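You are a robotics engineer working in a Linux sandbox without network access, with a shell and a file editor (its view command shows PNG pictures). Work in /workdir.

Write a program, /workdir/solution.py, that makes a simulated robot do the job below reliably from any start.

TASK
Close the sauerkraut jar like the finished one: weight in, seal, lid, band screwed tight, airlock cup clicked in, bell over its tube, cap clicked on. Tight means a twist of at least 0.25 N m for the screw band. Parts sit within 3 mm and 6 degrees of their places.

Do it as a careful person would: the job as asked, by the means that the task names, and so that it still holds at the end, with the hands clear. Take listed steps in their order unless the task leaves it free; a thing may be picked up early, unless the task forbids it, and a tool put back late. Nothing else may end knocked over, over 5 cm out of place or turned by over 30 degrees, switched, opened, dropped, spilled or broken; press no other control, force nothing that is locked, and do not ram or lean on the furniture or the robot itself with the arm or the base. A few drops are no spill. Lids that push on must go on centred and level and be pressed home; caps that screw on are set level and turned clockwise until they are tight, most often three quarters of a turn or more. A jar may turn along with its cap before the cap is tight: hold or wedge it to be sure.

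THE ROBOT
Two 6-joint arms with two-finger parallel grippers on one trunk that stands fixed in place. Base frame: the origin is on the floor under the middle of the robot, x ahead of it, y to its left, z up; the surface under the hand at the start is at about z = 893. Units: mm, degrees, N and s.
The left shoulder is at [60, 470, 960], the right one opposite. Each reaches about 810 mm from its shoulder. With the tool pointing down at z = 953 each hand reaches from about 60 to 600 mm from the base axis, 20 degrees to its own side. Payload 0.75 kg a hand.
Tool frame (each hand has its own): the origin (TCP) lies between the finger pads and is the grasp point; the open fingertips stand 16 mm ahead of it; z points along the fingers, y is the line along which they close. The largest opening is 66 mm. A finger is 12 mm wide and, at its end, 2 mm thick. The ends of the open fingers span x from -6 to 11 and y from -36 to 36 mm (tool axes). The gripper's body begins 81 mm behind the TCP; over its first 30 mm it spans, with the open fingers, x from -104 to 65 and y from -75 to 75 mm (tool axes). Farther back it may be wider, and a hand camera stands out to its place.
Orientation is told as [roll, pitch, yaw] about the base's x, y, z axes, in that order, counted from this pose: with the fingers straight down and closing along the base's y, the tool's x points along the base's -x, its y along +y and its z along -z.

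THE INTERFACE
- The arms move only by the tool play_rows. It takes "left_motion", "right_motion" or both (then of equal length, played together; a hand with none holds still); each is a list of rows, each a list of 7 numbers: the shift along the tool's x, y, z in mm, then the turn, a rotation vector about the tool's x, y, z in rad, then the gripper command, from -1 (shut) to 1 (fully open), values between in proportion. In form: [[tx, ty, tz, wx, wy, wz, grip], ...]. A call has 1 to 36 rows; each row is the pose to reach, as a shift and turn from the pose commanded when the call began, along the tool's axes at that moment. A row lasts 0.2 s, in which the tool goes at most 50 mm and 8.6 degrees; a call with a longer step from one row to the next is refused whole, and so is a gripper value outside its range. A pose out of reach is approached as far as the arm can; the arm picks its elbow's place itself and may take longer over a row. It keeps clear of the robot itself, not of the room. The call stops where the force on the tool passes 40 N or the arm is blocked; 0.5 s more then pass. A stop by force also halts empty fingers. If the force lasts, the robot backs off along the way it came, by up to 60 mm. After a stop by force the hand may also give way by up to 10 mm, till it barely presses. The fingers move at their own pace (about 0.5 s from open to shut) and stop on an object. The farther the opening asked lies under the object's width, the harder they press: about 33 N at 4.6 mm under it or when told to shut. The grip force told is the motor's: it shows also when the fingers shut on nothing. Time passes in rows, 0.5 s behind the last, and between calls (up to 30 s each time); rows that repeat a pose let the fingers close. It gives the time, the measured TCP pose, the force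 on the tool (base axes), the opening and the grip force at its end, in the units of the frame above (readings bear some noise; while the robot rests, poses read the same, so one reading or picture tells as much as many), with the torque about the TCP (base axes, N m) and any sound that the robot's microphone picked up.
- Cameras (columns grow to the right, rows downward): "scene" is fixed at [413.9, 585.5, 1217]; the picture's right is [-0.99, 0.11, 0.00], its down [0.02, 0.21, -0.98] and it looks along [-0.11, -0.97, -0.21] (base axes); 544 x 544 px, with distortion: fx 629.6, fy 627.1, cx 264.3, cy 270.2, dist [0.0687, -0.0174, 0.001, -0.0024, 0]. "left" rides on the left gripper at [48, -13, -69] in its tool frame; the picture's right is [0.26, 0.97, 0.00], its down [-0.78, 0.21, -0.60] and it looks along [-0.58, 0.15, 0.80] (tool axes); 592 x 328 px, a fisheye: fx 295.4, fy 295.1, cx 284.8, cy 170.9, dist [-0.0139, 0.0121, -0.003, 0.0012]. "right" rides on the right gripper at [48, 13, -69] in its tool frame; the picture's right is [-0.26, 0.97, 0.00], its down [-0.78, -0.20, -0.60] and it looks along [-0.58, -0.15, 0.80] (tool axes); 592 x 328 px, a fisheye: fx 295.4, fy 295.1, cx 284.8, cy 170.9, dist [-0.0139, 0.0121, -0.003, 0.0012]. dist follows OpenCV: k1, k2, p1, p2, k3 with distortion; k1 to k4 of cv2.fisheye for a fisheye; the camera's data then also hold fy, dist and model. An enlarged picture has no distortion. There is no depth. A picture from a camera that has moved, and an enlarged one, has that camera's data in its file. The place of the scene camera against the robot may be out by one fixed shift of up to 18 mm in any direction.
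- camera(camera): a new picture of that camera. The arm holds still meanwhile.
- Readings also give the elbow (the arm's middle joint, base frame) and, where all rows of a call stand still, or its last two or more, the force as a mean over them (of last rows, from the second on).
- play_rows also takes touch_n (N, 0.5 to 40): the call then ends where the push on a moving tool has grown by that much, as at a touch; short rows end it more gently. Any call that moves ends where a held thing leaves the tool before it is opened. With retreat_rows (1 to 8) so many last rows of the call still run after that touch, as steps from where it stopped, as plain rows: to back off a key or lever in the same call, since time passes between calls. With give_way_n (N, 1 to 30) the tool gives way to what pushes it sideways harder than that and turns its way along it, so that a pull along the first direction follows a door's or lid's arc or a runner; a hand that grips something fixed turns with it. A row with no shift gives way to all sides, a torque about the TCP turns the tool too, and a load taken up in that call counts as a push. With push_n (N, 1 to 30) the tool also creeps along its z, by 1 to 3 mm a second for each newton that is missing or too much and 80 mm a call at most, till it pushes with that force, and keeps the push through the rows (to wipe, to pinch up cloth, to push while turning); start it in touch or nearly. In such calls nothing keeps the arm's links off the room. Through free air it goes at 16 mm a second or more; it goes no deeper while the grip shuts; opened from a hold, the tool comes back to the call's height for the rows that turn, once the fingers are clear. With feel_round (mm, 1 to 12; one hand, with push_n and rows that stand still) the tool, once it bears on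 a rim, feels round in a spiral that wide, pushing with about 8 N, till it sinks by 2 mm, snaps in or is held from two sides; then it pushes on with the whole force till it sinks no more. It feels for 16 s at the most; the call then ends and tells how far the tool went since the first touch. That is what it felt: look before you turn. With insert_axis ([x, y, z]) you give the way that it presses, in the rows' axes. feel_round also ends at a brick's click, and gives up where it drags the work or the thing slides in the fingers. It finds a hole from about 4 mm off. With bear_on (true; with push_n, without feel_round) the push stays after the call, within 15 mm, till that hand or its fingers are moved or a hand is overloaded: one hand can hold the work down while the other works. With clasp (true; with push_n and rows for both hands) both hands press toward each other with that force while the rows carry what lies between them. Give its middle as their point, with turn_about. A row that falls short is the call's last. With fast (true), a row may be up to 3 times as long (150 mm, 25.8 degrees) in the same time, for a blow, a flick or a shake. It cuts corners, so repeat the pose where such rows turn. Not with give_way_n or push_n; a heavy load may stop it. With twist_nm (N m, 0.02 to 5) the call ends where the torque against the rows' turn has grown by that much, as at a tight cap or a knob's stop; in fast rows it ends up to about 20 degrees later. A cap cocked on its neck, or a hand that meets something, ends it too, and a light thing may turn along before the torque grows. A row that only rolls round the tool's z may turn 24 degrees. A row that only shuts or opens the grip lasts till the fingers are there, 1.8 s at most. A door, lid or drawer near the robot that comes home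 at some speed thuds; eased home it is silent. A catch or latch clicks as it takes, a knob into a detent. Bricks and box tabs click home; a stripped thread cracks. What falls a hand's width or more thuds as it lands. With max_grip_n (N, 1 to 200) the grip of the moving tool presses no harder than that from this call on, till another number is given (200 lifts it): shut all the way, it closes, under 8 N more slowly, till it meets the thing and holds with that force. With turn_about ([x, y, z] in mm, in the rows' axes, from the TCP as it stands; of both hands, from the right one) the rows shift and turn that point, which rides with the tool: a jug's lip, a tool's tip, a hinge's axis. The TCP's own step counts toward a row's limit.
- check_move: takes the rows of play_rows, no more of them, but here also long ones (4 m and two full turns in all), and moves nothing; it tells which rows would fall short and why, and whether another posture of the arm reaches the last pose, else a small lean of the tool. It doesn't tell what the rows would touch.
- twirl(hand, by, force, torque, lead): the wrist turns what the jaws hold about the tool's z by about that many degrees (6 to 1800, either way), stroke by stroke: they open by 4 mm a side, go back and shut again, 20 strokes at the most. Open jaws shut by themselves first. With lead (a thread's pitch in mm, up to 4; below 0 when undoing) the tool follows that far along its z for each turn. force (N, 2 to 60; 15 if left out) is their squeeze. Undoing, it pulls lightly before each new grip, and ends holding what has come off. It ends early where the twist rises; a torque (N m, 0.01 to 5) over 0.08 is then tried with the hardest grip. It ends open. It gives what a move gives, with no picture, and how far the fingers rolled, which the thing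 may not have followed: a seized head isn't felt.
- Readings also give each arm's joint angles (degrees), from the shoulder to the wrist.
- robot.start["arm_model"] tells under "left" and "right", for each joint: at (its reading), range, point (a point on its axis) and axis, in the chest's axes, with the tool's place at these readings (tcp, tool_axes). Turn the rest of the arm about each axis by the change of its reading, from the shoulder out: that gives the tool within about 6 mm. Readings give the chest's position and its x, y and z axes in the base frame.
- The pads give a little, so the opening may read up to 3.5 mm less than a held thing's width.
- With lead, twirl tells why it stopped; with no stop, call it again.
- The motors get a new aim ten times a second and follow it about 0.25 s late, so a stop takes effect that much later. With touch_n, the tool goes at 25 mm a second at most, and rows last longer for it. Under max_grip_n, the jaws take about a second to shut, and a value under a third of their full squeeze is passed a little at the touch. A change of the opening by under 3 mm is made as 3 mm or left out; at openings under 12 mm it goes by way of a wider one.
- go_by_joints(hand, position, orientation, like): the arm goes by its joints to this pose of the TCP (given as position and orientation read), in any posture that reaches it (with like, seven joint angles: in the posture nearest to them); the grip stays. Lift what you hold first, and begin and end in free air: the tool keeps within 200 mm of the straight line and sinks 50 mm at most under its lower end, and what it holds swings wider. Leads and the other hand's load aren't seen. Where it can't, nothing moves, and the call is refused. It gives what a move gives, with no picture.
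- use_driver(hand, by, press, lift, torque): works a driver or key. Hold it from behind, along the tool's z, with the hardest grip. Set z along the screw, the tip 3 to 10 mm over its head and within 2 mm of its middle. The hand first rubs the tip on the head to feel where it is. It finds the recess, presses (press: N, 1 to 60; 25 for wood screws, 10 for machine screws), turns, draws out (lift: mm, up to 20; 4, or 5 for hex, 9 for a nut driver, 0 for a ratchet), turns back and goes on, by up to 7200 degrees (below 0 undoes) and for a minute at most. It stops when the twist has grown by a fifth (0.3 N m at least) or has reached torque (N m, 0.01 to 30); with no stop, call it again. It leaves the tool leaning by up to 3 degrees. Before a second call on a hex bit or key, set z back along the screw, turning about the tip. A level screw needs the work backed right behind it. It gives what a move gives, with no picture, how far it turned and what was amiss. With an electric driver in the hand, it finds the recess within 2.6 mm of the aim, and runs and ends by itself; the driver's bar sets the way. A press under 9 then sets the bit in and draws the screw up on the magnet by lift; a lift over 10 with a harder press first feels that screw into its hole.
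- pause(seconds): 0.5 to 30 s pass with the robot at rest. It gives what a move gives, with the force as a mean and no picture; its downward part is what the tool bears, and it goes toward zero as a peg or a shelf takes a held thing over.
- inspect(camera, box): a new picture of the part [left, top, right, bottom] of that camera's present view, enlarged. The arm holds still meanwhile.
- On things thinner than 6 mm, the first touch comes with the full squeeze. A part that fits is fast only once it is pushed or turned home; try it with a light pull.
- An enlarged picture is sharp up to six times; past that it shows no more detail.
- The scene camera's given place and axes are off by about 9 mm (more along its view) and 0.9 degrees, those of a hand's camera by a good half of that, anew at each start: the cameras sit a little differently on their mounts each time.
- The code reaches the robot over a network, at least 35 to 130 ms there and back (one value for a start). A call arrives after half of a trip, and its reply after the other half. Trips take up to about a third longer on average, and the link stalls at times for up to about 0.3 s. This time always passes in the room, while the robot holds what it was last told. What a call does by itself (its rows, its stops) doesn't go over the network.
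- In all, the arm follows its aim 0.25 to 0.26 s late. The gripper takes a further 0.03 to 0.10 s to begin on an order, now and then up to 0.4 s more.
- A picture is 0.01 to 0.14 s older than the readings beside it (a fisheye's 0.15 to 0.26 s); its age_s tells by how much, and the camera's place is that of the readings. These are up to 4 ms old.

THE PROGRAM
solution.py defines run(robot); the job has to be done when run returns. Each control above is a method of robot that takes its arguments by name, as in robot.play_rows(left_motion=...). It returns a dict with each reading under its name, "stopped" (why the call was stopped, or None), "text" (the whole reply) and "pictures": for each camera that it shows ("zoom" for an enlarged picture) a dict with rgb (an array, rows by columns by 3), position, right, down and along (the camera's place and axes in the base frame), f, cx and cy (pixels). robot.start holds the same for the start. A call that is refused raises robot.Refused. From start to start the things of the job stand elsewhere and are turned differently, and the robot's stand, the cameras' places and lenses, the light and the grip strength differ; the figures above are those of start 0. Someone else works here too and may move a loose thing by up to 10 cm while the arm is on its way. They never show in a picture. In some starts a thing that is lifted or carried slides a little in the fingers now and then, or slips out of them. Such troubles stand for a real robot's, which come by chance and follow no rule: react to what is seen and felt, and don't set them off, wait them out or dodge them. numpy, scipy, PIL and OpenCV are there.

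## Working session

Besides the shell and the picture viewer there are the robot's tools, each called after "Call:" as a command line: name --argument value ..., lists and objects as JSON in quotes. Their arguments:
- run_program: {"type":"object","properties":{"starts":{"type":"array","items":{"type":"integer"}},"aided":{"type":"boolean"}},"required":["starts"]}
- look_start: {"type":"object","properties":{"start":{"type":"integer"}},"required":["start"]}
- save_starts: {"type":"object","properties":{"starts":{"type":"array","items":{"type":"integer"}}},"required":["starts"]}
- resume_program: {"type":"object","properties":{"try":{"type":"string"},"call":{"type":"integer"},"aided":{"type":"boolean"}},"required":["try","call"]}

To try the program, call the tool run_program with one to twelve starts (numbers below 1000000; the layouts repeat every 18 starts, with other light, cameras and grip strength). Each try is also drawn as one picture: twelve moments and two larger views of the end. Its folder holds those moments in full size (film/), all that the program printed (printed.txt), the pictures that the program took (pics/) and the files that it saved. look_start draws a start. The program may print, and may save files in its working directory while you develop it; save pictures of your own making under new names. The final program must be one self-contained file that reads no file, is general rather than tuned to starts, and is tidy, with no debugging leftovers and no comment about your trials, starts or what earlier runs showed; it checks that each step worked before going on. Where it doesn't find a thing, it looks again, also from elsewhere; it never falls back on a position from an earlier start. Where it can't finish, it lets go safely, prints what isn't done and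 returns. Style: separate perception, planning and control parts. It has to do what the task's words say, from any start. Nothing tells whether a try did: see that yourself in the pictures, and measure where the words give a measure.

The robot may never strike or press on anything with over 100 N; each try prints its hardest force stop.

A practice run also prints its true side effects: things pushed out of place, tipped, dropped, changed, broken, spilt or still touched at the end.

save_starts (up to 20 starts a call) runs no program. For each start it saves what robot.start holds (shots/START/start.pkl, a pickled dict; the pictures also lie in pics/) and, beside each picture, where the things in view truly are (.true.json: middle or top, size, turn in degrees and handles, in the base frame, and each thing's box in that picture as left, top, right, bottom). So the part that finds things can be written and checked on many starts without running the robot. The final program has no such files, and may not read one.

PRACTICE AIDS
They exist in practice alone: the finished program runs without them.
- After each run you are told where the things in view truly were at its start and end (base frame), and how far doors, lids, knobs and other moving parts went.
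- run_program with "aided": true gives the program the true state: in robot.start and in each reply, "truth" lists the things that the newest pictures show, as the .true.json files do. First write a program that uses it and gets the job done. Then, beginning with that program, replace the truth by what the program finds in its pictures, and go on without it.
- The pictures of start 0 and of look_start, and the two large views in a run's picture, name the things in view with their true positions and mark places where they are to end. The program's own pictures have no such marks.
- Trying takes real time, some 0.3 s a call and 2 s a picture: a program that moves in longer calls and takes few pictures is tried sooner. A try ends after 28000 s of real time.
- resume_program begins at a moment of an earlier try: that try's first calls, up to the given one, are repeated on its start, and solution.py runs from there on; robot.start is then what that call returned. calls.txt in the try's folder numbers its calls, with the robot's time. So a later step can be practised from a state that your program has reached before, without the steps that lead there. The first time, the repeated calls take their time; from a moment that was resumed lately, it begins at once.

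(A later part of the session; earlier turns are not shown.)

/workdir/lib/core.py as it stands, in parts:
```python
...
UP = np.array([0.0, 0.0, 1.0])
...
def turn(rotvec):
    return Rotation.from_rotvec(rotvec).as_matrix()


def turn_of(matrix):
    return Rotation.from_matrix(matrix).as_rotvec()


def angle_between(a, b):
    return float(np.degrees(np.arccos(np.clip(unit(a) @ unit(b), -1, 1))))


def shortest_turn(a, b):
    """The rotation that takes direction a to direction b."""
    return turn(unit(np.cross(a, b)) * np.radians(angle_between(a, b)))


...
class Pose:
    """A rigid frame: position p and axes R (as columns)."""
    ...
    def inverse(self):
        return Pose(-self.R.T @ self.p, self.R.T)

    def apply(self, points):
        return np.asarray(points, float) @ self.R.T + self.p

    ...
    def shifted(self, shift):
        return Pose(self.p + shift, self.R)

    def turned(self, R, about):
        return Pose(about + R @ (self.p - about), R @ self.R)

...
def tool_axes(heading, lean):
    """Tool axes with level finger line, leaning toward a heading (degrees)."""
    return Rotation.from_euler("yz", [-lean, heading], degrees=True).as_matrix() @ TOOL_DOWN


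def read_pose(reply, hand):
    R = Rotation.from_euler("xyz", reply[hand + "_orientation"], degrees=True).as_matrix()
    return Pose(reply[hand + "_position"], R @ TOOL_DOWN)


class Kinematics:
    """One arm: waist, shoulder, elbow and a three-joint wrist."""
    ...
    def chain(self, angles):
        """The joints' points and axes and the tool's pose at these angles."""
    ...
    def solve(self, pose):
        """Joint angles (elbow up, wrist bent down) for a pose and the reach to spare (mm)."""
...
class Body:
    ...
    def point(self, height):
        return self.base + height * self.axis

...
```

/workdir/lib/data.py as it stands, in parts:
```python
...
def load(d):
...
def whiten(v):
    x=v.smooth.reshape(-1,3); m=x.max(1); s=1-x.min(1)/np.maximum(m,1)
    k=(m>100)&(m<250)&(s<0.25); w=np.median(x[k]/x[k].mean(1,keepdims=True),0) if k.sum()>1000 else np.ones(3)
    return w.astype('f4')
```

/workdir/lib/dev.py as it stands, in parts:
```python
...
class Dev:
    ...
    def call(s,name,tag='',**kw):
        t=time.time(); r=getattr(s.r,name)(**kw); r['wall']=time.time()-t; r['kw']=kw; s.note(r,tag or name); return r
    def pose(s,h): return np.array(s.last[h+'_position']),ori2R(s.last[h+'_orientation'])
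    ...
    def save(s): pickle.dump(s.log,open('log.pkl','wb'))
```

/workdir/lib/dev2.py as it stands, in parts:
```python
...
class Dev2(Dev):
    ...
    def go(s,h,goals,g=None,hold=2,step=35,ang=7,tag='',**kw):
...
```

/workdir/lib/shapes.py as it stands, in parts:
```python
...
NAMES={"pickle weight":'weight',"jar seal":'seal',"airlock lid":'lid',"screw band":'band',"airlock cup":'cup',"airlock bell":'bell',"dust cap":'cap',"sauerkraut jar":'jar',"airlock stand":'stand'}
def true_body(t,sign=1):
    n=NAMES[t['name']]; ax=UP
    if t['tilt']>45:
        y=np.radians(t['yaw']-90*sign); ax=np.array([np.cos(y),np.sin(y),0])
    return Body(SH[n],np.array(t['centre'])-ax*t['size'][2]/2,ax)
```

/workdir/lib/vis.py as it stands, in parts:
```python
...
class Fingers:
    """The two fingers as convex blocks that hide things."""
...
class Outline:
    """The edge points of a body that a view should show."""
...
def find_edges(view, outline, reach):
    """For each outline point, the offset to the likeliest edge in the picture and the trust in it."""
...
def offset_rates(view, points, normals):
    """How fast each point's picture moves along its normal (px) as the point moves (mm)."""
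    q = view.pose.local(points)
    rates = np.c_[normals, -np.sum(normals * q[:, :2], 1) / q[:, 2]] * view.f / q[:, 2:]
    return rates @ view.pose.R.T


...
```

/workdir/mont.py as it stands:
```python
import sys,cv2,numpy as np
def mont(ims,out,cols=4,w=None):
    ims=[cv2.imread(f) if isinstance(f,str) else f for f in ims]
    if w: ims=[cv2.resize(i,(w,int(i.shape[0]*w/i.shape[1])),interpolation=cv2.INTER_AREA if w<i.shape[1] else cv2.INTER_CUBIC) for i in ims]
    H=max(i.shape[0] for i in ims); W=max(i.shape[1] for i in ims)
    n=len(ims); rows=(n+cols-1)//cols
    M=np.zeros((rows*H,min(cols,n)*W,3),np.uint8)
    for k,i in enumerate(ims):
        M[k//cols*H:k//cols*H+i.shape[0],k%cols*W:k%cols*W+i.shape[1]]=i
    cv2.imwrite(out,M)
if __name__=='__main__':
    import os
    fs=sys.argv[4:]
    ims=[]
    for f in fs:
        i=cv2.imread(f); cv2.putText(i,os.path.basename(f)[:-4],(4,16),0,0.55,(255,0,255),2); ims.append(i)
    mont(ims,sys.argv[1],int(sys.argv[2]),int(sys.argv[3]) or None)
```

View /workdir/v/a.png

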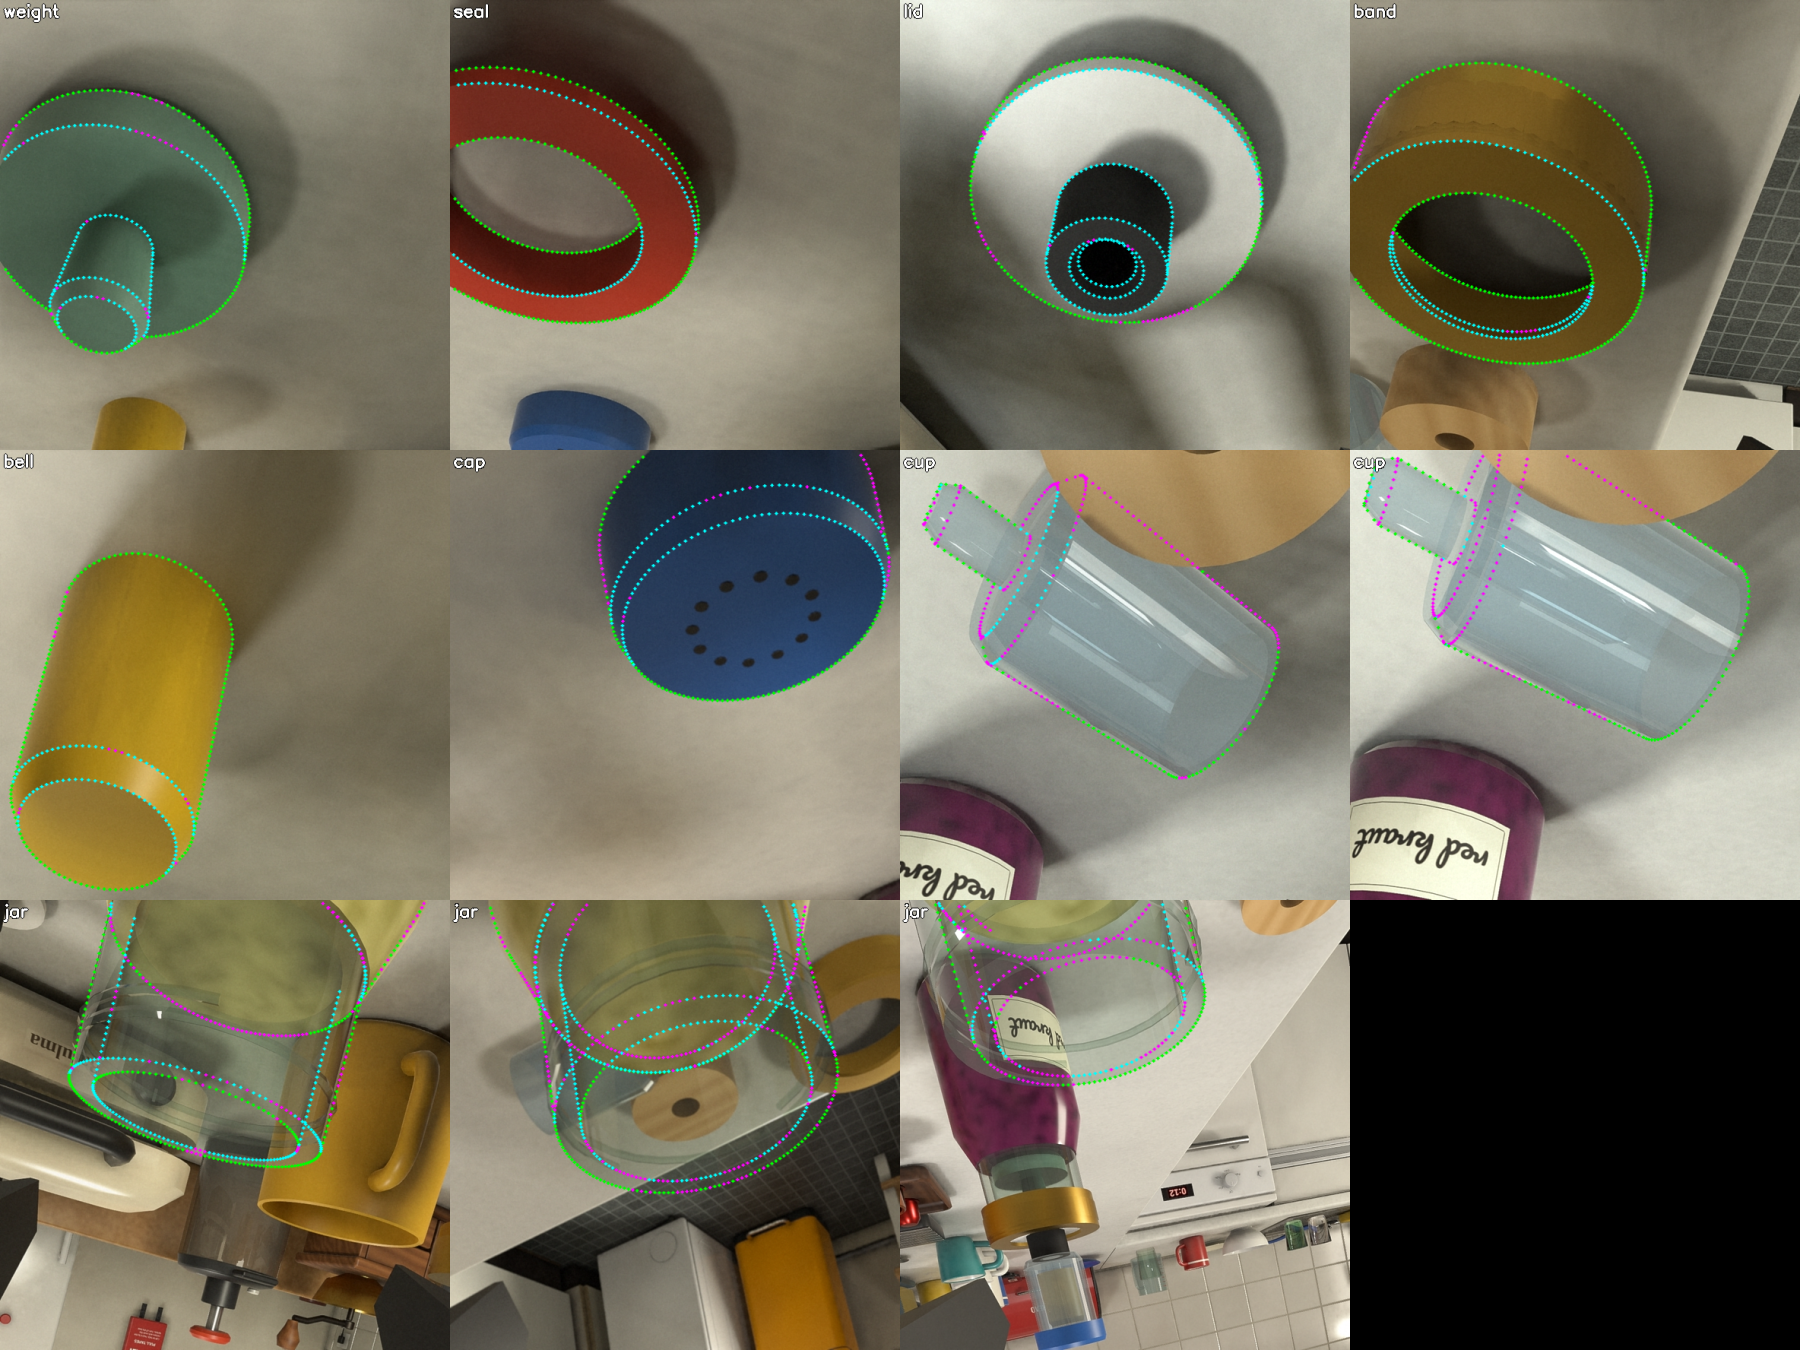

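```bash
cd /workdir; cat > lib/campose.py <<'E'
from vis import *
from shapes import *
def campose(v,bodies,occ,reaches=(24,20,16,12,8,6,4,3,3),moving=None):
    """move the camera so that fixed bodies fit"""
    for reach in reaches:
        A=[];O=[];W=[]; oc=occ(v.pose)
        for b in bodies:
            if angle_between(b.point(10)-v.pose.p,v.pose.R[:,2])>60: continue
            o=Outline(v,b,[x for x in bodies if x is not b]+oc,spacing=4)
            if len(o.points)<8: continue
            off,tr=find_edges(v,o,reach); r=offset_rates(v,o.points,o.normals)
            if len(b.shapes)>1: tr=tr*0.2
            A.append(-np.c_[r,np.cross(o.points-v.pose.p,r)]);O.append(off);W.append(tr)
        if not A: return None
        n=len(A);A,O,W=map(np.concatenate,(A,O,W)); x=np.zeros(6)
        for sc in(reach,.6*reach,.4*reach):
            w=W/(1+((O-A@x)/sc)**2)**2; M=A.T@(A*w[:,None])+np.diag([1,1,1,1e4,1e4,1e4])*.3; x=np.linalg.solve(M,A.T@(w*O))
        v.pose=Pose(v.pose.p+x[:3],turn(x[3:])@v.pose.R)
    return n,np.mean((np.abs(O-A@x)<1.2)&(W>.03)),np.sqrt(np.diag(np.linalg.inv(M)))
E
cat > t.py <<'E'
import sys,time; sys.path.insert(0,'lib')
from data import *
from campose import *
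S=sum((load(d) for d in sorted(glob.glob('runs/007*'))),[])
fits=pickle.load(open('fits.pkl','rb')); k=-1; out=[]
for s in S:
    if s['name'] in NAMES: k+=1
    if s['name']!='wide': continue
    n,_,_,g,b,*_=fits[k]; v=s['view']; v.white=whiten(v); h=s['hand']; T=read_pose(s['last'],h); m=T.inverse()@v.pose; P=v.pose
    hh=g.shapes[-1].height*.75
    v.pose=v.pose.turned(shortest_turn(b.axis,g.axis),b.point(hh)).shifted(g.point(hh)-b.point(hh))
    B=[true_body(t) for nn,t in s['truth'].items() if nn in NAMES and nn!='airlock cup']
    best=None; P1=v.pose
    for yaw in(0,-3,3):
        v.pose=P1.turned(turn(UP*np.radians(yaw)),g.base)
        r=campose(v,B,lambda p:[Fingers(p@m.inverse(),66)])
        if r and(best is None or r[1]>best[0][1]): best=(r,v.pose)
    if not best: continue
    r,v.pose=best; E=T.inverse()@v.pose@m.inverse()
    q=np.array(s['last'][h+'_joint angles'])[[0,1,3,4,5,6]]
    ok=r[0]>=3 and r[1]>.6
    if ok: print(s['run'][-2:],h[0],n[:4],r[0],'%.2f'%r[1],q.round(0),'dp',(T.R@E.p).round(1),'dr',np.degrees(turn_of(E.R)).round(1)); out.append((s['run'],h,q,T,m,v.pose,s['start'],r[2]))
pickle.dump(out,open('err.pkl','wb'))
E
python3 t.py
```

```text
t0 l weig 6 0.73 [ 67.  25.  79. -25.  49.  47.] dp [ 4.9 13.5 -6.6] dr [ 0.3  3.6 -0.9]
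t0 l weig 8 0.73 [60. 44. 39.  0. 90. -3.] dp [ 2.1 10.   0.4] dr [3.6 1.7 1.5]
t0 l seal 7 0.82 [ 72.  36.  64. -26.  40.  38.] dp [ 9.8 13.2 -7. ] dr [ 0.2  3.1 -1.2]
t0 l seal 5 0.79 [ 63.  34.  69.  17.  36. -25.] dp [ 8.8  9.5 -1.6] dr [ 1.6  0.9 -1.3]
t0 l band 4 0.85 [ 58.  27.  76. -31.  54.  58.] dp [ 3.3 12.3 -7.4] dr [-0.6  4.  -0.5]
t0 l band 7 0.74 [ 44.  38.  53.  11.  74. -38.] dp [3.9 7.8 1. ] dr [ 3.6 -0.5  0.5]
t0 l bell 7 0.71 [56. 29. 72.  0. 43. -0.] dp [ 5.7 10.8 -3.4] dr [ 2.  2. -1.]
t0 l bell 7 0.74 [56. 25. 78.  3. 38. -5.] dp [ 6.5 10.9 -3.4] dr [ 1.8  1.7 -1.2]
t0 l jar 3 0.70 [ 48.  40.  48.  31.  42. -37.] dp [ 8.5  8.4 -0.2] dr [ 1.9  0.1 -0.7]
t0 l jar 3 0.76 [54. 36. 50. -1. 42.  2.] dp [ 9.5  8.8 -5.8] dr [ 1.8  2.2 -0.9]
t0 r weig 7 0.69 [ 71.  13. 102. -51.  44.  82.] dp [ 5.  -6.7 -0.3] dr [ 0.5  0.3 -1.2]
t0 r weig 7 0.80 [58. 28. 63. -4. 82. 32.] dp [ 4.3 -5.4 -1.2] dr [-0.1  0.4 -1.2]
t0 r seal 8 0.68 [53.  7. 94. -5. 71. 32.] dp [ 4.  -5.4 -1. ] dr [ 0.   0.6 -0.9]
t0 r seal 7 0.72 [ 50.   4. 101.   1.  62.  -8.] dp [ 6.  -2.4  0.2] dr [-0.5  0.5 -0.9]
t0 r band 3 0.81 [ 60.  30.  73. -35.  45.  55.] dp [ 5.7 -7.3 -0.5] dr [-0.1  0.4 -0.9]
t0 r band 4 0.85 [ 57.  41.  46. -14.  71.  34.] dp [ 5.4 -5.9 -1.6] dr [-0.1  0.4 -0.9]
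t0 r bell 6 0.70 [ 57.  26.  72. -16.  69.  51.] dp [ 2.7 -6.6 -0.9] dr [ 0.4  0.5 -1. ]
t0 r bell 6 0.72 [ 60.  20.  85. -28.  55.  59.] dp [ 3.3 -6.8 -0.8] dr [ 0.5  0.5 -0.9]
t0 r cap 6 0.74 [ 54.   0. 122. -62.  39.  93.] dp [ 3.3 -8.2 -0.1] dr [ 0.7  0.  -1. ]
t0 r cap 6 0.74 [ 51.  -0. 114. -37.  45.  67.] dp [ 2.8 -7.5 -0.5] dr [ 0.6  0.1 -1. ]
t0 r jar 5 0.70 [ 37.  17.  72.   9.  64. -18.] dp [ 6.6 -2.2 -0.3] dr [-0.3  0.3 -0.9]
t0 r jar 5 0.67 [ 30.  14.  77.  28.  61. -49.] dp [6.9 0.4 0.5] dr [-0.4  0.2 -0.9]
14 l weig 5 0.78 [ 63.  13. 102. -19.  23.  25.] dp [ 2.4  3.1 -1.6] dr [ 0.1  1.  -2.3]
14 l weig 7 0.76 [60. 41. 41. -2. 94. 27.] dp [-0.3  0.4 -1.4] dr [ 1.4  1.3 -0.8]
14 l seal 6 0.76 [ 53.  -7. 117.  -2.  44.   6.] dp [-0.5  2.1 -1.4] dr [ 1.4  0.8 -2.2]
14 l seal 8 0.78 [ 49.   4. 102.   5.  66. -34.] dp [-2.2  1.3 -0.2] dr [ 1.8 -0.5 -1.6]
14 l band 3 0.95 [40. 10. 94. -5. 68. 34.] dp [-0.9  0.3 -1.7] dr [ 1.2  1.5 -1.5]
14 l band 3 0.88 [ 43.  -2. 117. -18.  38.  36.] dp [-0.4  2.5 -2.2] dr [ 0.6  1.4 -2.1]
14 l bell 5 0.70 [ 79.  37.  59. -36.  65.  67.] dp [ 1.9  4.2 -3.8] dr [ 0.7  1.6 -1.2]
14 l jar 6 0.79 [ 55.  16.  69. -18.  74.  38.] dp [ 0.1  1.4 -2.4] dr [ 1.2  1.8 -1.3]
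14 l jar 4 0.70 [ 38.  20.  68.  23.  76. -55.] dp [-0.8  0.5  1.5] dr [ 1.3 -1.  -1.4]
14 r weig 6 0.69 [59. 37. 50. -0. 90. 10.] dp [ 6.4 10.3 -3.2] dr [ 3.1 -1.6  0.2]
14 r weig 6 0.77 [ 52.  24.  76.  18.  65. -50.] dp [-1.3  9.3 -1.4] dr [ 1.3  1.9 -0.9]
14 r seal 5 0.85 [ 81.  44.  52. -46.  60.  72.] dp [-1.7 12.5 10.4] dr [-0.8 -2.3 -1.3]
14 r seal 4 0.86 [ 77.  41.  58. -36.  50.  55.] dp [-1.8 12.8  7.8] dr [-0.2 -1.9 -1.7]
14 r bell 6 0.72 [55. 11. 88.  0. 73. -4.] dp [ 6.2 10.5  0. ] dr [ 2.7  0.  -0.6]
14 r bell 6 0.73 [56. 12. 87.  0. 75. -1.] dp [ 6.3 10.9 -0.4] dr [ 2.8 -0.2 -0.5]
14 r cap 5 0.71 [ 47.  48.  33.  11.  88. -45.] dp [-0.1 11.5 -2.6] dr [2.2 1.9 0.3]
14 r jar 4 0.71 [ 46.  25.  71.  48.  42. -60.] dp [-3.8 11.2 -0.5] dr [ 0.8  2.  -1.3]
t4 l weig 7 0.75 [ 66.   1. 116. -47.  28.  64.] dp [ 0.9 -0.1  1.7] dr [ 0.4 -0.6  0.3]
t4 l weig 5 0.75 [ 48.   6. 106.  29.  38. -49.] dp [ 2.5 -1.6  2.3] dr [-0.3 -1.1  0.6]
t4 l seal 7 0.73 [ 46.   8.  95.   0.  75. -11.] dp [ 2.5 -1.4  0.1] dr [ 0.3 -1.   0.9]
t4 l seal 7 0.70 [ 46.   6. 102.   1.  65.  -9.] dp [ 2.6 -1.4  0.6] dr [ 0.3 -0.8  0.7]
t4 l lid 3 0.89 [ 66.  49.  32. -13.  77.  31.] dp [-0.1  0.7  2. ] dr [ 0.6 -0.8  0.6]
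t4 l lid 3 0.88 [ 66.  48.  38. -13.  72.  31.] dp [-0.   0.3  2. ] dr [ 0.6 -0.8  0.5]
t4 l band 5 0.81 [ 28.  12.  93.  11.  60. -38.] dp [ 3.4 -0.5  0.5] dr [ 0.1 -1.1  0.7]
t4 l band 3 0.87 [35. 18. 80. -2. 76. 22.] dp [1.9 0.5 0.8] dr [ 0.2 -0.   1.1]
t4 l cup 3 0.84 [ 22.  17.  90.  34.  40. -52.] dp [3.2 1.  1.5] dr [-0.3 -1.1  0.5]
t4 l bell 5 0.73 [59. 31. 60. -6. 73. 23.] dp [0.9 0.4 1.4] dr [ 0.8 -0.9  0.8]
t4 l bell 5 0.74 [59. 34. 57. -4. 76. 19.] dp [ 1.1 -0.1  1.2] dr [ 0.8 -0.9  0.9]
t4 l jar 5 0.67 [ 36.  10.  84.  21.  55. -35.] dp [ 2.1 -1.4  1.9] dr [-0.2 -1.1  0.8]
t4 l jar 6 0.77 [46. 26. 53. -4. 87. 18.] dp [1.  0.5 0.5] dr [ 0.4 -0.8  0.9]
t4 r weig 6 0.65 [62. 28. 73.  1. 51. -4.] dp [-8.9 -1.1  8.7] dr [-1.5 -2.4  3.1]
t4 r weig 7 0.70 [ 67.  21.  83. -16.  42.  26.] dp [-11.   -1.2   6.3] dr [-1.8 -1.1  3.3]
t4 r bell 6 0.64 [ 50.  31.  63.  14.  74. -53.] dp [-6.3 -2.7 10.6] dr [ 0.2 -4.   2. ]
t4 r bell 7 0.73 [ 55.  47.  35.   1.  99. -44.] dp [-8.4 -0.5  8.3] dr [-1.  -3.9  0.8]
t4 r jar 4 0.74 [ 70.  42.  44. -50.  62.  63.] dp [-10.9   1.7  -1.9] dr [-2.   1.4  2. ]
t4 r jar 5 0.74 [58. 39. 36. -7. 63.  9.] dp [-10.8  -1.2   7.8] dr [-2.2 -1.7  2.3]
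```

```bash
cd /workdir; cat > t.py <<'E'
import sys,time; sys.path.insert(0,'lib')
from data import *
from scipy.optimize import least_squares
D=pickle.load(open('err.pkl','rb'))
def grav(K,q):
    P,A,T=K.chain(q); ms=[(2,(P[1]+P[2])/2,.8),(3,(P[2]+P[3])/2,.35),(4,(P[3]+P[4])/2,.4),(5,P[4]+.3*(T.p-P[4]),.15),(6,T.apply([-12,0,-105]),.65)]
    return np.array([sum(np.cross(c-P[j],-UP*m*9.81e-3)@A[j] for k,c,m in ms if j<k) for j in range(6)])
for key in sorted({d[:2] for d in D}):
    X=[d for d in D if d[:2]==key]; K=Kinematics(X[0][6],key[1]); G=[grav(K,d[2]) for d in X]
    for mode in('off','off+g'):
        def res(x,pri=True):
            r=[]
            for d,g in zip(X,G):
                dq=x[:6]+(x[12:18]*g if mode!='off' else 0)
                T=K.chain(d[2]+dq)[2]@K.chain(d[2])[2].inverse()@d[3]
                m=Pose(d[4].p+x[6:9],turn(np.radians(x[9:12]))@d[4].R)
                C=T@m; E=C@m.inverse(); O=d[5]@m.inverse()
                r+=[*(O.p-E.p),*(np.degrees(turn_of(O.R@E.R.T))*3)]
            return np.r_[r,x[:6]/4,x[6:9]/6,x[9:12]/1,x[12:]/2] if pri else np.array(r).reshape(-1,6)
        x=least_squares(res,np.zeros(18)).x; r=res(x,False)
        print(key[0][-2:],key[1][0],mode,'dq',x[:6].round(1),'m',x[6:12].round(1),x[12:].round(1) if mode!='off' else '','rms',r[:,:3].std(0).round(1),(r[:,3:].std(0)/3).round(2))
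print(G[0])
E
python3 t.py
```

```text
t0 l off dq [-1.6  0.1 -0.3  3.6  1.7 -2.8] m [ 1.7  3.2 -0.2  0.3  0.6  0. ]  rms [0.9 1.2 0.3] [0.15 0.15 0.13]
t0 l off+g dq [-1.6  0.2 -0.8  3.6  1.6 -2.8] m [ 2.   3.3 -0.2  0.3  0.7  0. ] [ 0.  -0.   0.1 -0.4 -0.1 -0. ] rms [0.9 1.1 0.2] [0.14 0.15 0.12]
t0 r off dq [-0.1  0.2 -0.2  0.4  0.4 -1.3] m [-2.2 -6.5  0.4  0.  -0.1  0.1]  rms [0.4 0.3 0.4] [0.15 0.12 0.13]
t0 r off+g dq [-0.1  0.3  0.8  0.3  0.6 -1.3] m [-1.8 -6.5  0.2 -0.1 -0.   0.1] [-0.   0.  -0.3 -0.3 -0.3  0. ] rms [0.3 0.4 0.3] [0.14 0.11 0.12]
14 l off dq [-0.7 -0.1  0.3  1.7  0.2  0.2] m [-1.  -0.  -0.4  0.4  0.2  0. ]  rms [0.4 0.6 0.3] [0.17 0.13 0.15]
14 l off+g dq [-0.7 -0.1  0.9  1.7  0.2  0.3] m [-0.9 -0.  -0.4  0.4  0.2  0. ] [-0.   0.  -0.2 -0.1  0.1  0. ] rms [0.4 0.6 0.2] [0.16 0.13 0.15]
14 r off dq [ 1.1  0.5 -0.4 -3.1 -0.7  1.3] m [-8.2  1.7  0.4 -0.1  0.3  0. ]  rms [0.4 0.6 0.6] [0.17 0.31 0.15]
14 r off+g dq [ 1.1  0.3 -1.  -3.1 -0.9  1.3] m [-7.7  1.6  0.5 -0.1  0.5  0. ] [ 0.   0.   0.1 -0.7  0.2 -0. ] rms [0.4 0.5 0.5] [0.17 0.32 0.1 ]
t4 l off dq [ 0.1 -0.1 -0.   0.4 -0.4 -0.9] m [ 0.3  2.9  0.7 -0.  -0.4 -0. ]  rms [0.4 0.5 0.5] [0.2  0.19 0.13]
t4 l off+g dq [ 0.1  0.2 -1.   0.4 -0.2 -0.9] m [ 0.1  2.8  0.4 -0.1 -0.5 -0. ] [ 0.  -0.   0.2  0.3 -0.5  0. ] rms [0.4 0.5 0.5] [0.19 0.18 0.12]
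t4 r off dq [-0.5 -1.1  1.2  3.2 -1.6  0.5] m [ 4.9  5.  -4.7  0.4 -0.6 -0. ]  rms [0.6 1.1 0.8] [0.09 0.14 0.17]
t4 r off+g dq [-0.5 -1.6  3.3  3.3 -1.5  0.5] m [ 5.2  4.4 -4.4  0.6 -0.6 -0. ] [ 0.   0.1 -0.5  0.  -0.5  0. ] rms [0.4 1.  0.3] [0.1  0.08 0.2 ]
[ 0.00000000e+00  7.72900622e+00  3.99786035e+00 -1.54192446e-02
  3.88389879e-01 -1.88628448e-03]
```

```bash
cd /workdir; cat > solution.py <<'E'
import sys; sys.path.insert(0,'/workdir/lib')
from dev2 import *
def run(robot):
    D=Dev2(robot); T=D.truth; h='left'; K=D.K[h]; f=open('out.txt','w')
    D.go('right',Pose([230,-400,1150],tool_axes(20,0)))
    def rep(tag,P):
        t=D.T(h); print(tag,'t%.1f'%D.last['time_s'],(t.p-P.p).round(1),(K.solve(t)[0]-K.solve(P)[0]).round(2),D.last['left_contact_force'],file=f)
    P=Pose([430,100,1070],tool_axes(-45,35))
    D.go(h,P,hold=0); rep('arr',P)
    for k in range(3): D.call('pause',seconds=2); rep('pause',P)
    for k in range(6): D.go(h,P,hold=4); rep('hold5',P)
    for k in range(3): D.go(h,P,hold=25); rep('hold26',P)
    for dz in(-10,-20,-25,-30):
        Q=P.shifted([0,0,dz]); D.go(h,Q,hold=0,step=3); rep('down',Q)
    D.go(h,Q,hold=10); rep('hold',Q)
    # dither in joint space
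    for amp,n in((.6,16),(.6,16),(1,24),(1,24),(.4,16)):
        D.go(h,P.shifted([10,10,0])); q=K.solve(Q)[0]; fix=Q@K.chain(q)[2].inverse()
        D.go(h,Q,hold=0); rep('before',Q)
        D.go(h,[fix@K.chain(q+np.array([.7,.7,-1.2,1.5,1.5,1])*amp*(1-k/n)*(-1)**(k//2))[2] for k in range(n)]+[Q],hold=0); rep('dither%s'%amp,Q)
    D.save()
E
```

```text
(no output)
```

Call:
run_program --starts '[4]' --aided true

```text
start 4: the program ran to its end; ended at 81 s after 34 calls; force stops 0; side effects: none; picture: runs/008_start4/film.png
truly, at the start (base frame, mm): sauerkraut jar middle [442.0, 103.0, 955.0], turned -153.0 degrees; pickle weight middle [331.0, 58.0, 906.0], turned -137.0 degrees; jar seal middle [337.0, 182.0, 898.0], turned 14.0 degrees; airlock lid middle [380.0, -105.0, 904.0], turned -93.0 degrees; airlock bell middle [375.0, -8.0, 908.0], turned -175.0 degrees; screw band middle [455.0, 211.0, 902.0], turned -173.0 degrees; airlock cup middle [555.0, 175.0, 910.0], turned 110.0 degrees; dust cap middle [490.0, 8.0, 899.0], turned 25.0 degrees; waffle iron lid middle [470.0, -248.0, 982.0], turned to -0.0 degrees (shut 0.0, open 100.0); airlock stand middle [532.0, 210.0, 903.0], turned -180.0 degrees; waffle iron middle [470.0, -265.0, 929.0], turned -180.0 degrees; finished kraut jar middle [620.0, 70.0, 992.0], turned -135.0 degrees; vacuum pump knob middle [700.0, -340.0, 1099.0], slid to -0.0 (shut 0.0, open 26.0); vacuum canister lid middle [700.0, -333.0, 1042.0], turned to -0.0 degrees (shut 0.0, open 102.0); waffle iron dial middle [528.0, -162.0, 929.0], turned to 0.0 degrees (shut 0.0, open 90.0)
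truly, at the end (base frame, mm): sauerkraut jar middle [442.0, 104.0, 955.0], turned -153.0 degrees; pickle weight middle [331.0, 58.0, 906.0], turned -137.0 degrees; jar seal middle [337.0, 182.0, 898.0], turned 14.0 degrees; airlock lid middle [380.0, -105.0, 904.0], turned -93.0 degrees; airlock bell middle [375.0, -8.0, 908.0], turned -175.0 degrees; screw band middle [455.0, 211.0, 902.0], turned -173.0 degrees; airlock cup middle [555.0, 175.0, 910.0], turned 110.0 degrees; dust cap middle [490.0, 8.0, 899.0], turned 25.0 degrees; airlock stand middle [532.0, 210.0, 903.0], turned -180.0 degrees; finished kraut jar middle [620.0, 70.0, 992.0], turned -135.0 degrees; batter jug middle [634.0, -59.0, 943.0], turned 110.0 degrees; waffle iron dial middle [528.0, -162.0, 929.0], turned to 0.0 degrees (shut 0.0, open 90.0); top baking drawer middle [540.0, 56.0, 743.0], slid to 0.0 (shut 0.0, open 392.0); waffle iron lid middle [470.0, -248.0, 982.0], turned to -0.0 degrees (shut 0.0, open 100.0); waffle iron middle [470.0, -265.0, 929.0], turned -180.0 degrees; bean measure middle [809.0, -60.0, 923.0], turned 0.0 degrees
truly, parts that move: waffle iron lid turns from 0 (shut) to 100 (open) degrees: -0 at the start, -0 to -0 on the way, -0 at the end; vacuum pump knob slides from 0 (shut) to 26 (open) mm: -0 at the start, -0 to -0 on the way, -0 at the end; vacuum canister lid turns from 0 (shut) to 102 (open) degrees: -0 at the start, -0 to -0 on the way, -0 at the end; waffle iron dial turns from 0 (shut) to 90 (open) degrees: 0 at the start, 0 to 0 on the way, 0 at the end; top baking drawer slides from 0 (shut) to 392 (open) mm: 0 at the start, 0 to 0 on the way, 0 at the end
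```

```bash
cd /workdir; d=$(ls -d runs/* | tail -1); cat $d/out.txt
```

```text
arr t4.0 [-0.8  0.6  3.8] [ 0.05 -0.17 -0.54 -0.13  0.8   0.37] [-0.7, -0.7, 2.7]
pause t6.7 [-0.9  0.2  3.1] [ 0.08 -0.17 -0.35 -0.1   0.53  0.45] [-1.3, 0.6, 2.9]
pause t9.3 [-0.6  0.3  2.2] [ 0.04 -0.09 -0.34 -0.07  0.53  0.4 ] [-1.1, 0.0, 1.2]
pause t11.9 [-0.6  0.3  1.7] [-0.01 -0.08 -0.25  0.09  0.43  0.27] [-0.6, 0.5, 1.3]
hold5 t13.6 [-0.9  0.2  1.7] [ 0.03 -0.11 -0.21  0.06  0.42  0.32] [-1.4, 0.4, 1.6]
hold5 t15.2 [-0.8  0.2  1.5] [ 0.02 -0.04 -0.31  0.07  0.55  0.31] [-1.0, 1.1, 1.5]
hold5 t16.9 [-0.8  0.2  1.3] [ 0.02 -0.04 -0.27  0.07  0.51  0.3 ] [-1.1, 1.2, 0.9]
hold5 t18.5 [-0.7  0.3  1.3] [ 0.03 -0.04 -0.27 -0.    0.51  0.44] [-0.5, 0.3, 1.5]
hold5 t20.1 [-0.7  0.3  1.1] [ 0.03 -0.04 -0.23 -0.    0.47  0.44] [-1.8, 0.9, 1.2]
hold5 t21.8 [-0.6  0.3  0.9] [ 0.02 -0.02 -0.22  0.    0.44  0.43] [-1.5, 1.8, 0.8]
hold26 t27.7 [-0.5  0.1  0.1] [ 0.03  0.08 -0.24 -0.    0.46  0.44] [-0.9, 0.4, 1.2]
hold26 t33.6 [-0.4  0.1 -0.3] [ 0.02  0.1  -0.19  0.    0.39  0.43] [-1.7, 1.0, 0.4]
hold26 t39.4 [-0.5  0.1 -0.6] [ 0.03  0.09 -0.12 -0.    0.33  0.44] [-1.2, -0.1, 0.9]
down t40.8 [ 0.1 -0.2  3.9] [-0.   -0.01 -0.73  0.04  0.74  0.22] [0.8, -0.9, 4.4]
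down t42.3 [0.  0.2 4.3] [-0.03 -0.16 -0.57  0.06  0.63  0.18] [1.3, -0.6, 3.5]
down t43.3 [ 0.2 -0.3  4.1] [-0.   -0.07 -0.65  0.04  0.62  0.22] [0.8, -0.5, 4.1]
down t44.4 [-0.1 -0.1  4. ] [ 0.01 -0.15 -0.53  0.03  0.58  0.23] [-0.6, -0.9, 3.9]
hold t47.2 [0.  0.1 3.1] [-0.02 -0.09 -0.47  0.06  0.56  0.19] [-0.4, -0.3, 2.7]
before t49.3 [-0.5 -2.2  4.3] [ 0.09  0.02 -0.78  0.41  0.56 -0.28] [-0.8, 0.2, 4.0]
dither0.6 t53.3 [ 0.7  0.7 -3.8] [-0.07  0.4  -0.05 -0.14  0.25 -0.04] [1.2, -1.1, 0.4]
before t55.4 [-2.2 -1.2 -2.7] [ 0.3   0.29 -0.14 -0.14  0.55  0.09] [5.1, -5.9, 2.9]
dither0.6 t59.5 [-0.2  0.8 -4.2] [-0.09  0.28  0.2   0.14  0.12 -0.25] [-1.0, 1.1, -1.0]
before t61.6 [ 1.4  1.4 -0.7] [-0.33  0.22 -0.32  0.38  0.5  -0.53] [3.5, -3.1, 2.9]
dither1 t67.2 [ 0.7  0.5 -2.7] [-0.1   0.4  -0.25  0.02  0.46 -0.17] [2.8, -2.2, 2.5]
before t69.4 [ 1.1 -1.5  2.5] [-0.04  0.34 -0.99  0.24  0.75 -0.27] [0.6, -1.3, 3.5]
dither1 t75.0 [ 1.3  0.4 -3.8] [-0.1   0.47 -0.11 -0.12  0.14 -0.08] [2.0, -0.9, 0.2]
before t77.1 [ 0.6 -1.7 -0.6] [ 0.1   0.43 -0.55 -0.06  0.32 -0.04] [2.7, -3.3, 2.3]
dither0.4 t81.1 [-0.2  0.3 -4.6] [-0.06  0.4   0.06  0.18  0.23 -0.17] [-1.9, 2.3, -2.8]
```

```bash
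cd /workdir; cat > t.py <<'E'
import sys,time; sys.path.insert(0,'lib')
from data import *
for d in sorted(glob.glob('runs/007*')):
    L=pickle.load(open(d+'/log.pkl','rb'))
    for h in('left','right'):
        K=Kinematics(L[0][1],h); E=[];Sg=[]; cmd=read_pose(L[0][1],h)
        for tag,r in L:
            if 'cmd' in r and h+'_motion' in r['kw']:
                rows=np.array(r['kw'][h+'_motion']); Ps=[cmd@Pose(x[:3],turn(x[3:6])) for x in rows]; cmd=Pose(*r['cmd'])
                Q=np.array([K.solve(p)[0] for p in Ps]); dq=np.diff(Q,axis=0); k=np.where(np.abs(dq).max(1)>.01)[0]
                if len(k)==0: continue
                E.append(Q[-1]-K.solve(read_pose(r,h))[0]); Sg.append(dq[k[-1]])
        E=np.array(E);Sg=np.array(Sg)
        print(d[-2:],h[0],' | '.join('%5.2f(%.2f) %5.2f(%.2f)'%(E[Sg[:,j]>.3,j].mean(),E[Sg[:,j]>.3,j].std(),E[Sg[:,j]<-.3,j].mean(),E[Sg[:,j]<-.3,j].std()) for j in range(6)))
E
python3 t.py 2>/dev/null
```

```text
t0 l   nan(nan)  1.52(0.00) |  0.62(0.38) -1.12(1.03) |  0.18(0.54) -1.26(0.64) |  0.22(0.26) -0.20(0.52) |  0.55(0.32) -0.26(0.31) | -0.07(0.42) -0.07(0.54)
t0 r   nan(nan)  0.43(0.47) |  0.14(0.33) -0.25(0.16) |  0.22(0.28) -0.13(0.69) |  0.03(0.13) -0.29(0.31) | -0.07(0.41) -0.29(0.19) |  0.21(0.35) -0.06(0.13)
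14 l   nan(nan)  1.94(0.00) |  0.35(0.35) -0.87(0.48) |  0.09(0.41) -0.47(0.78) |  0.07(0.33) -0.09(0.56) |  0.14(0.45) -0.22(0.41) |  0.32(0.63) -0.07(0.36)
14 r   nan(nan)  0.87(0.11) |  0.03(0.50) -0.07(0.63) |  0.15(0.51) -0.31(1.10) | -0.05(0.36) -0.25(0.29) |  0.18(0.50) -0.29(0.35) |  0.16(0.45)  0.25(0.27)
t4 l   nan(nan)  0.30(0.00) | -0.17(0.55) -1.52(0.94) |  0.55(0.43)  0.51(1.02) |  0.18(0.34) -0.23(0.25) | -0.30(0.49) -0.60(0.34) |  0.22(0.22) -0.17(0.39)
t4 r -0.57(0.00) -0.96(0.00) | -0.26(0.31) -0.64(0.54) |  0.51(0.48) -0.45(0.37) |  0.76(0.18)  0.40(0.13) | -0.05(0.26) -0.63(0.29) | -0.09(0.28) -0.32(0.26)
```

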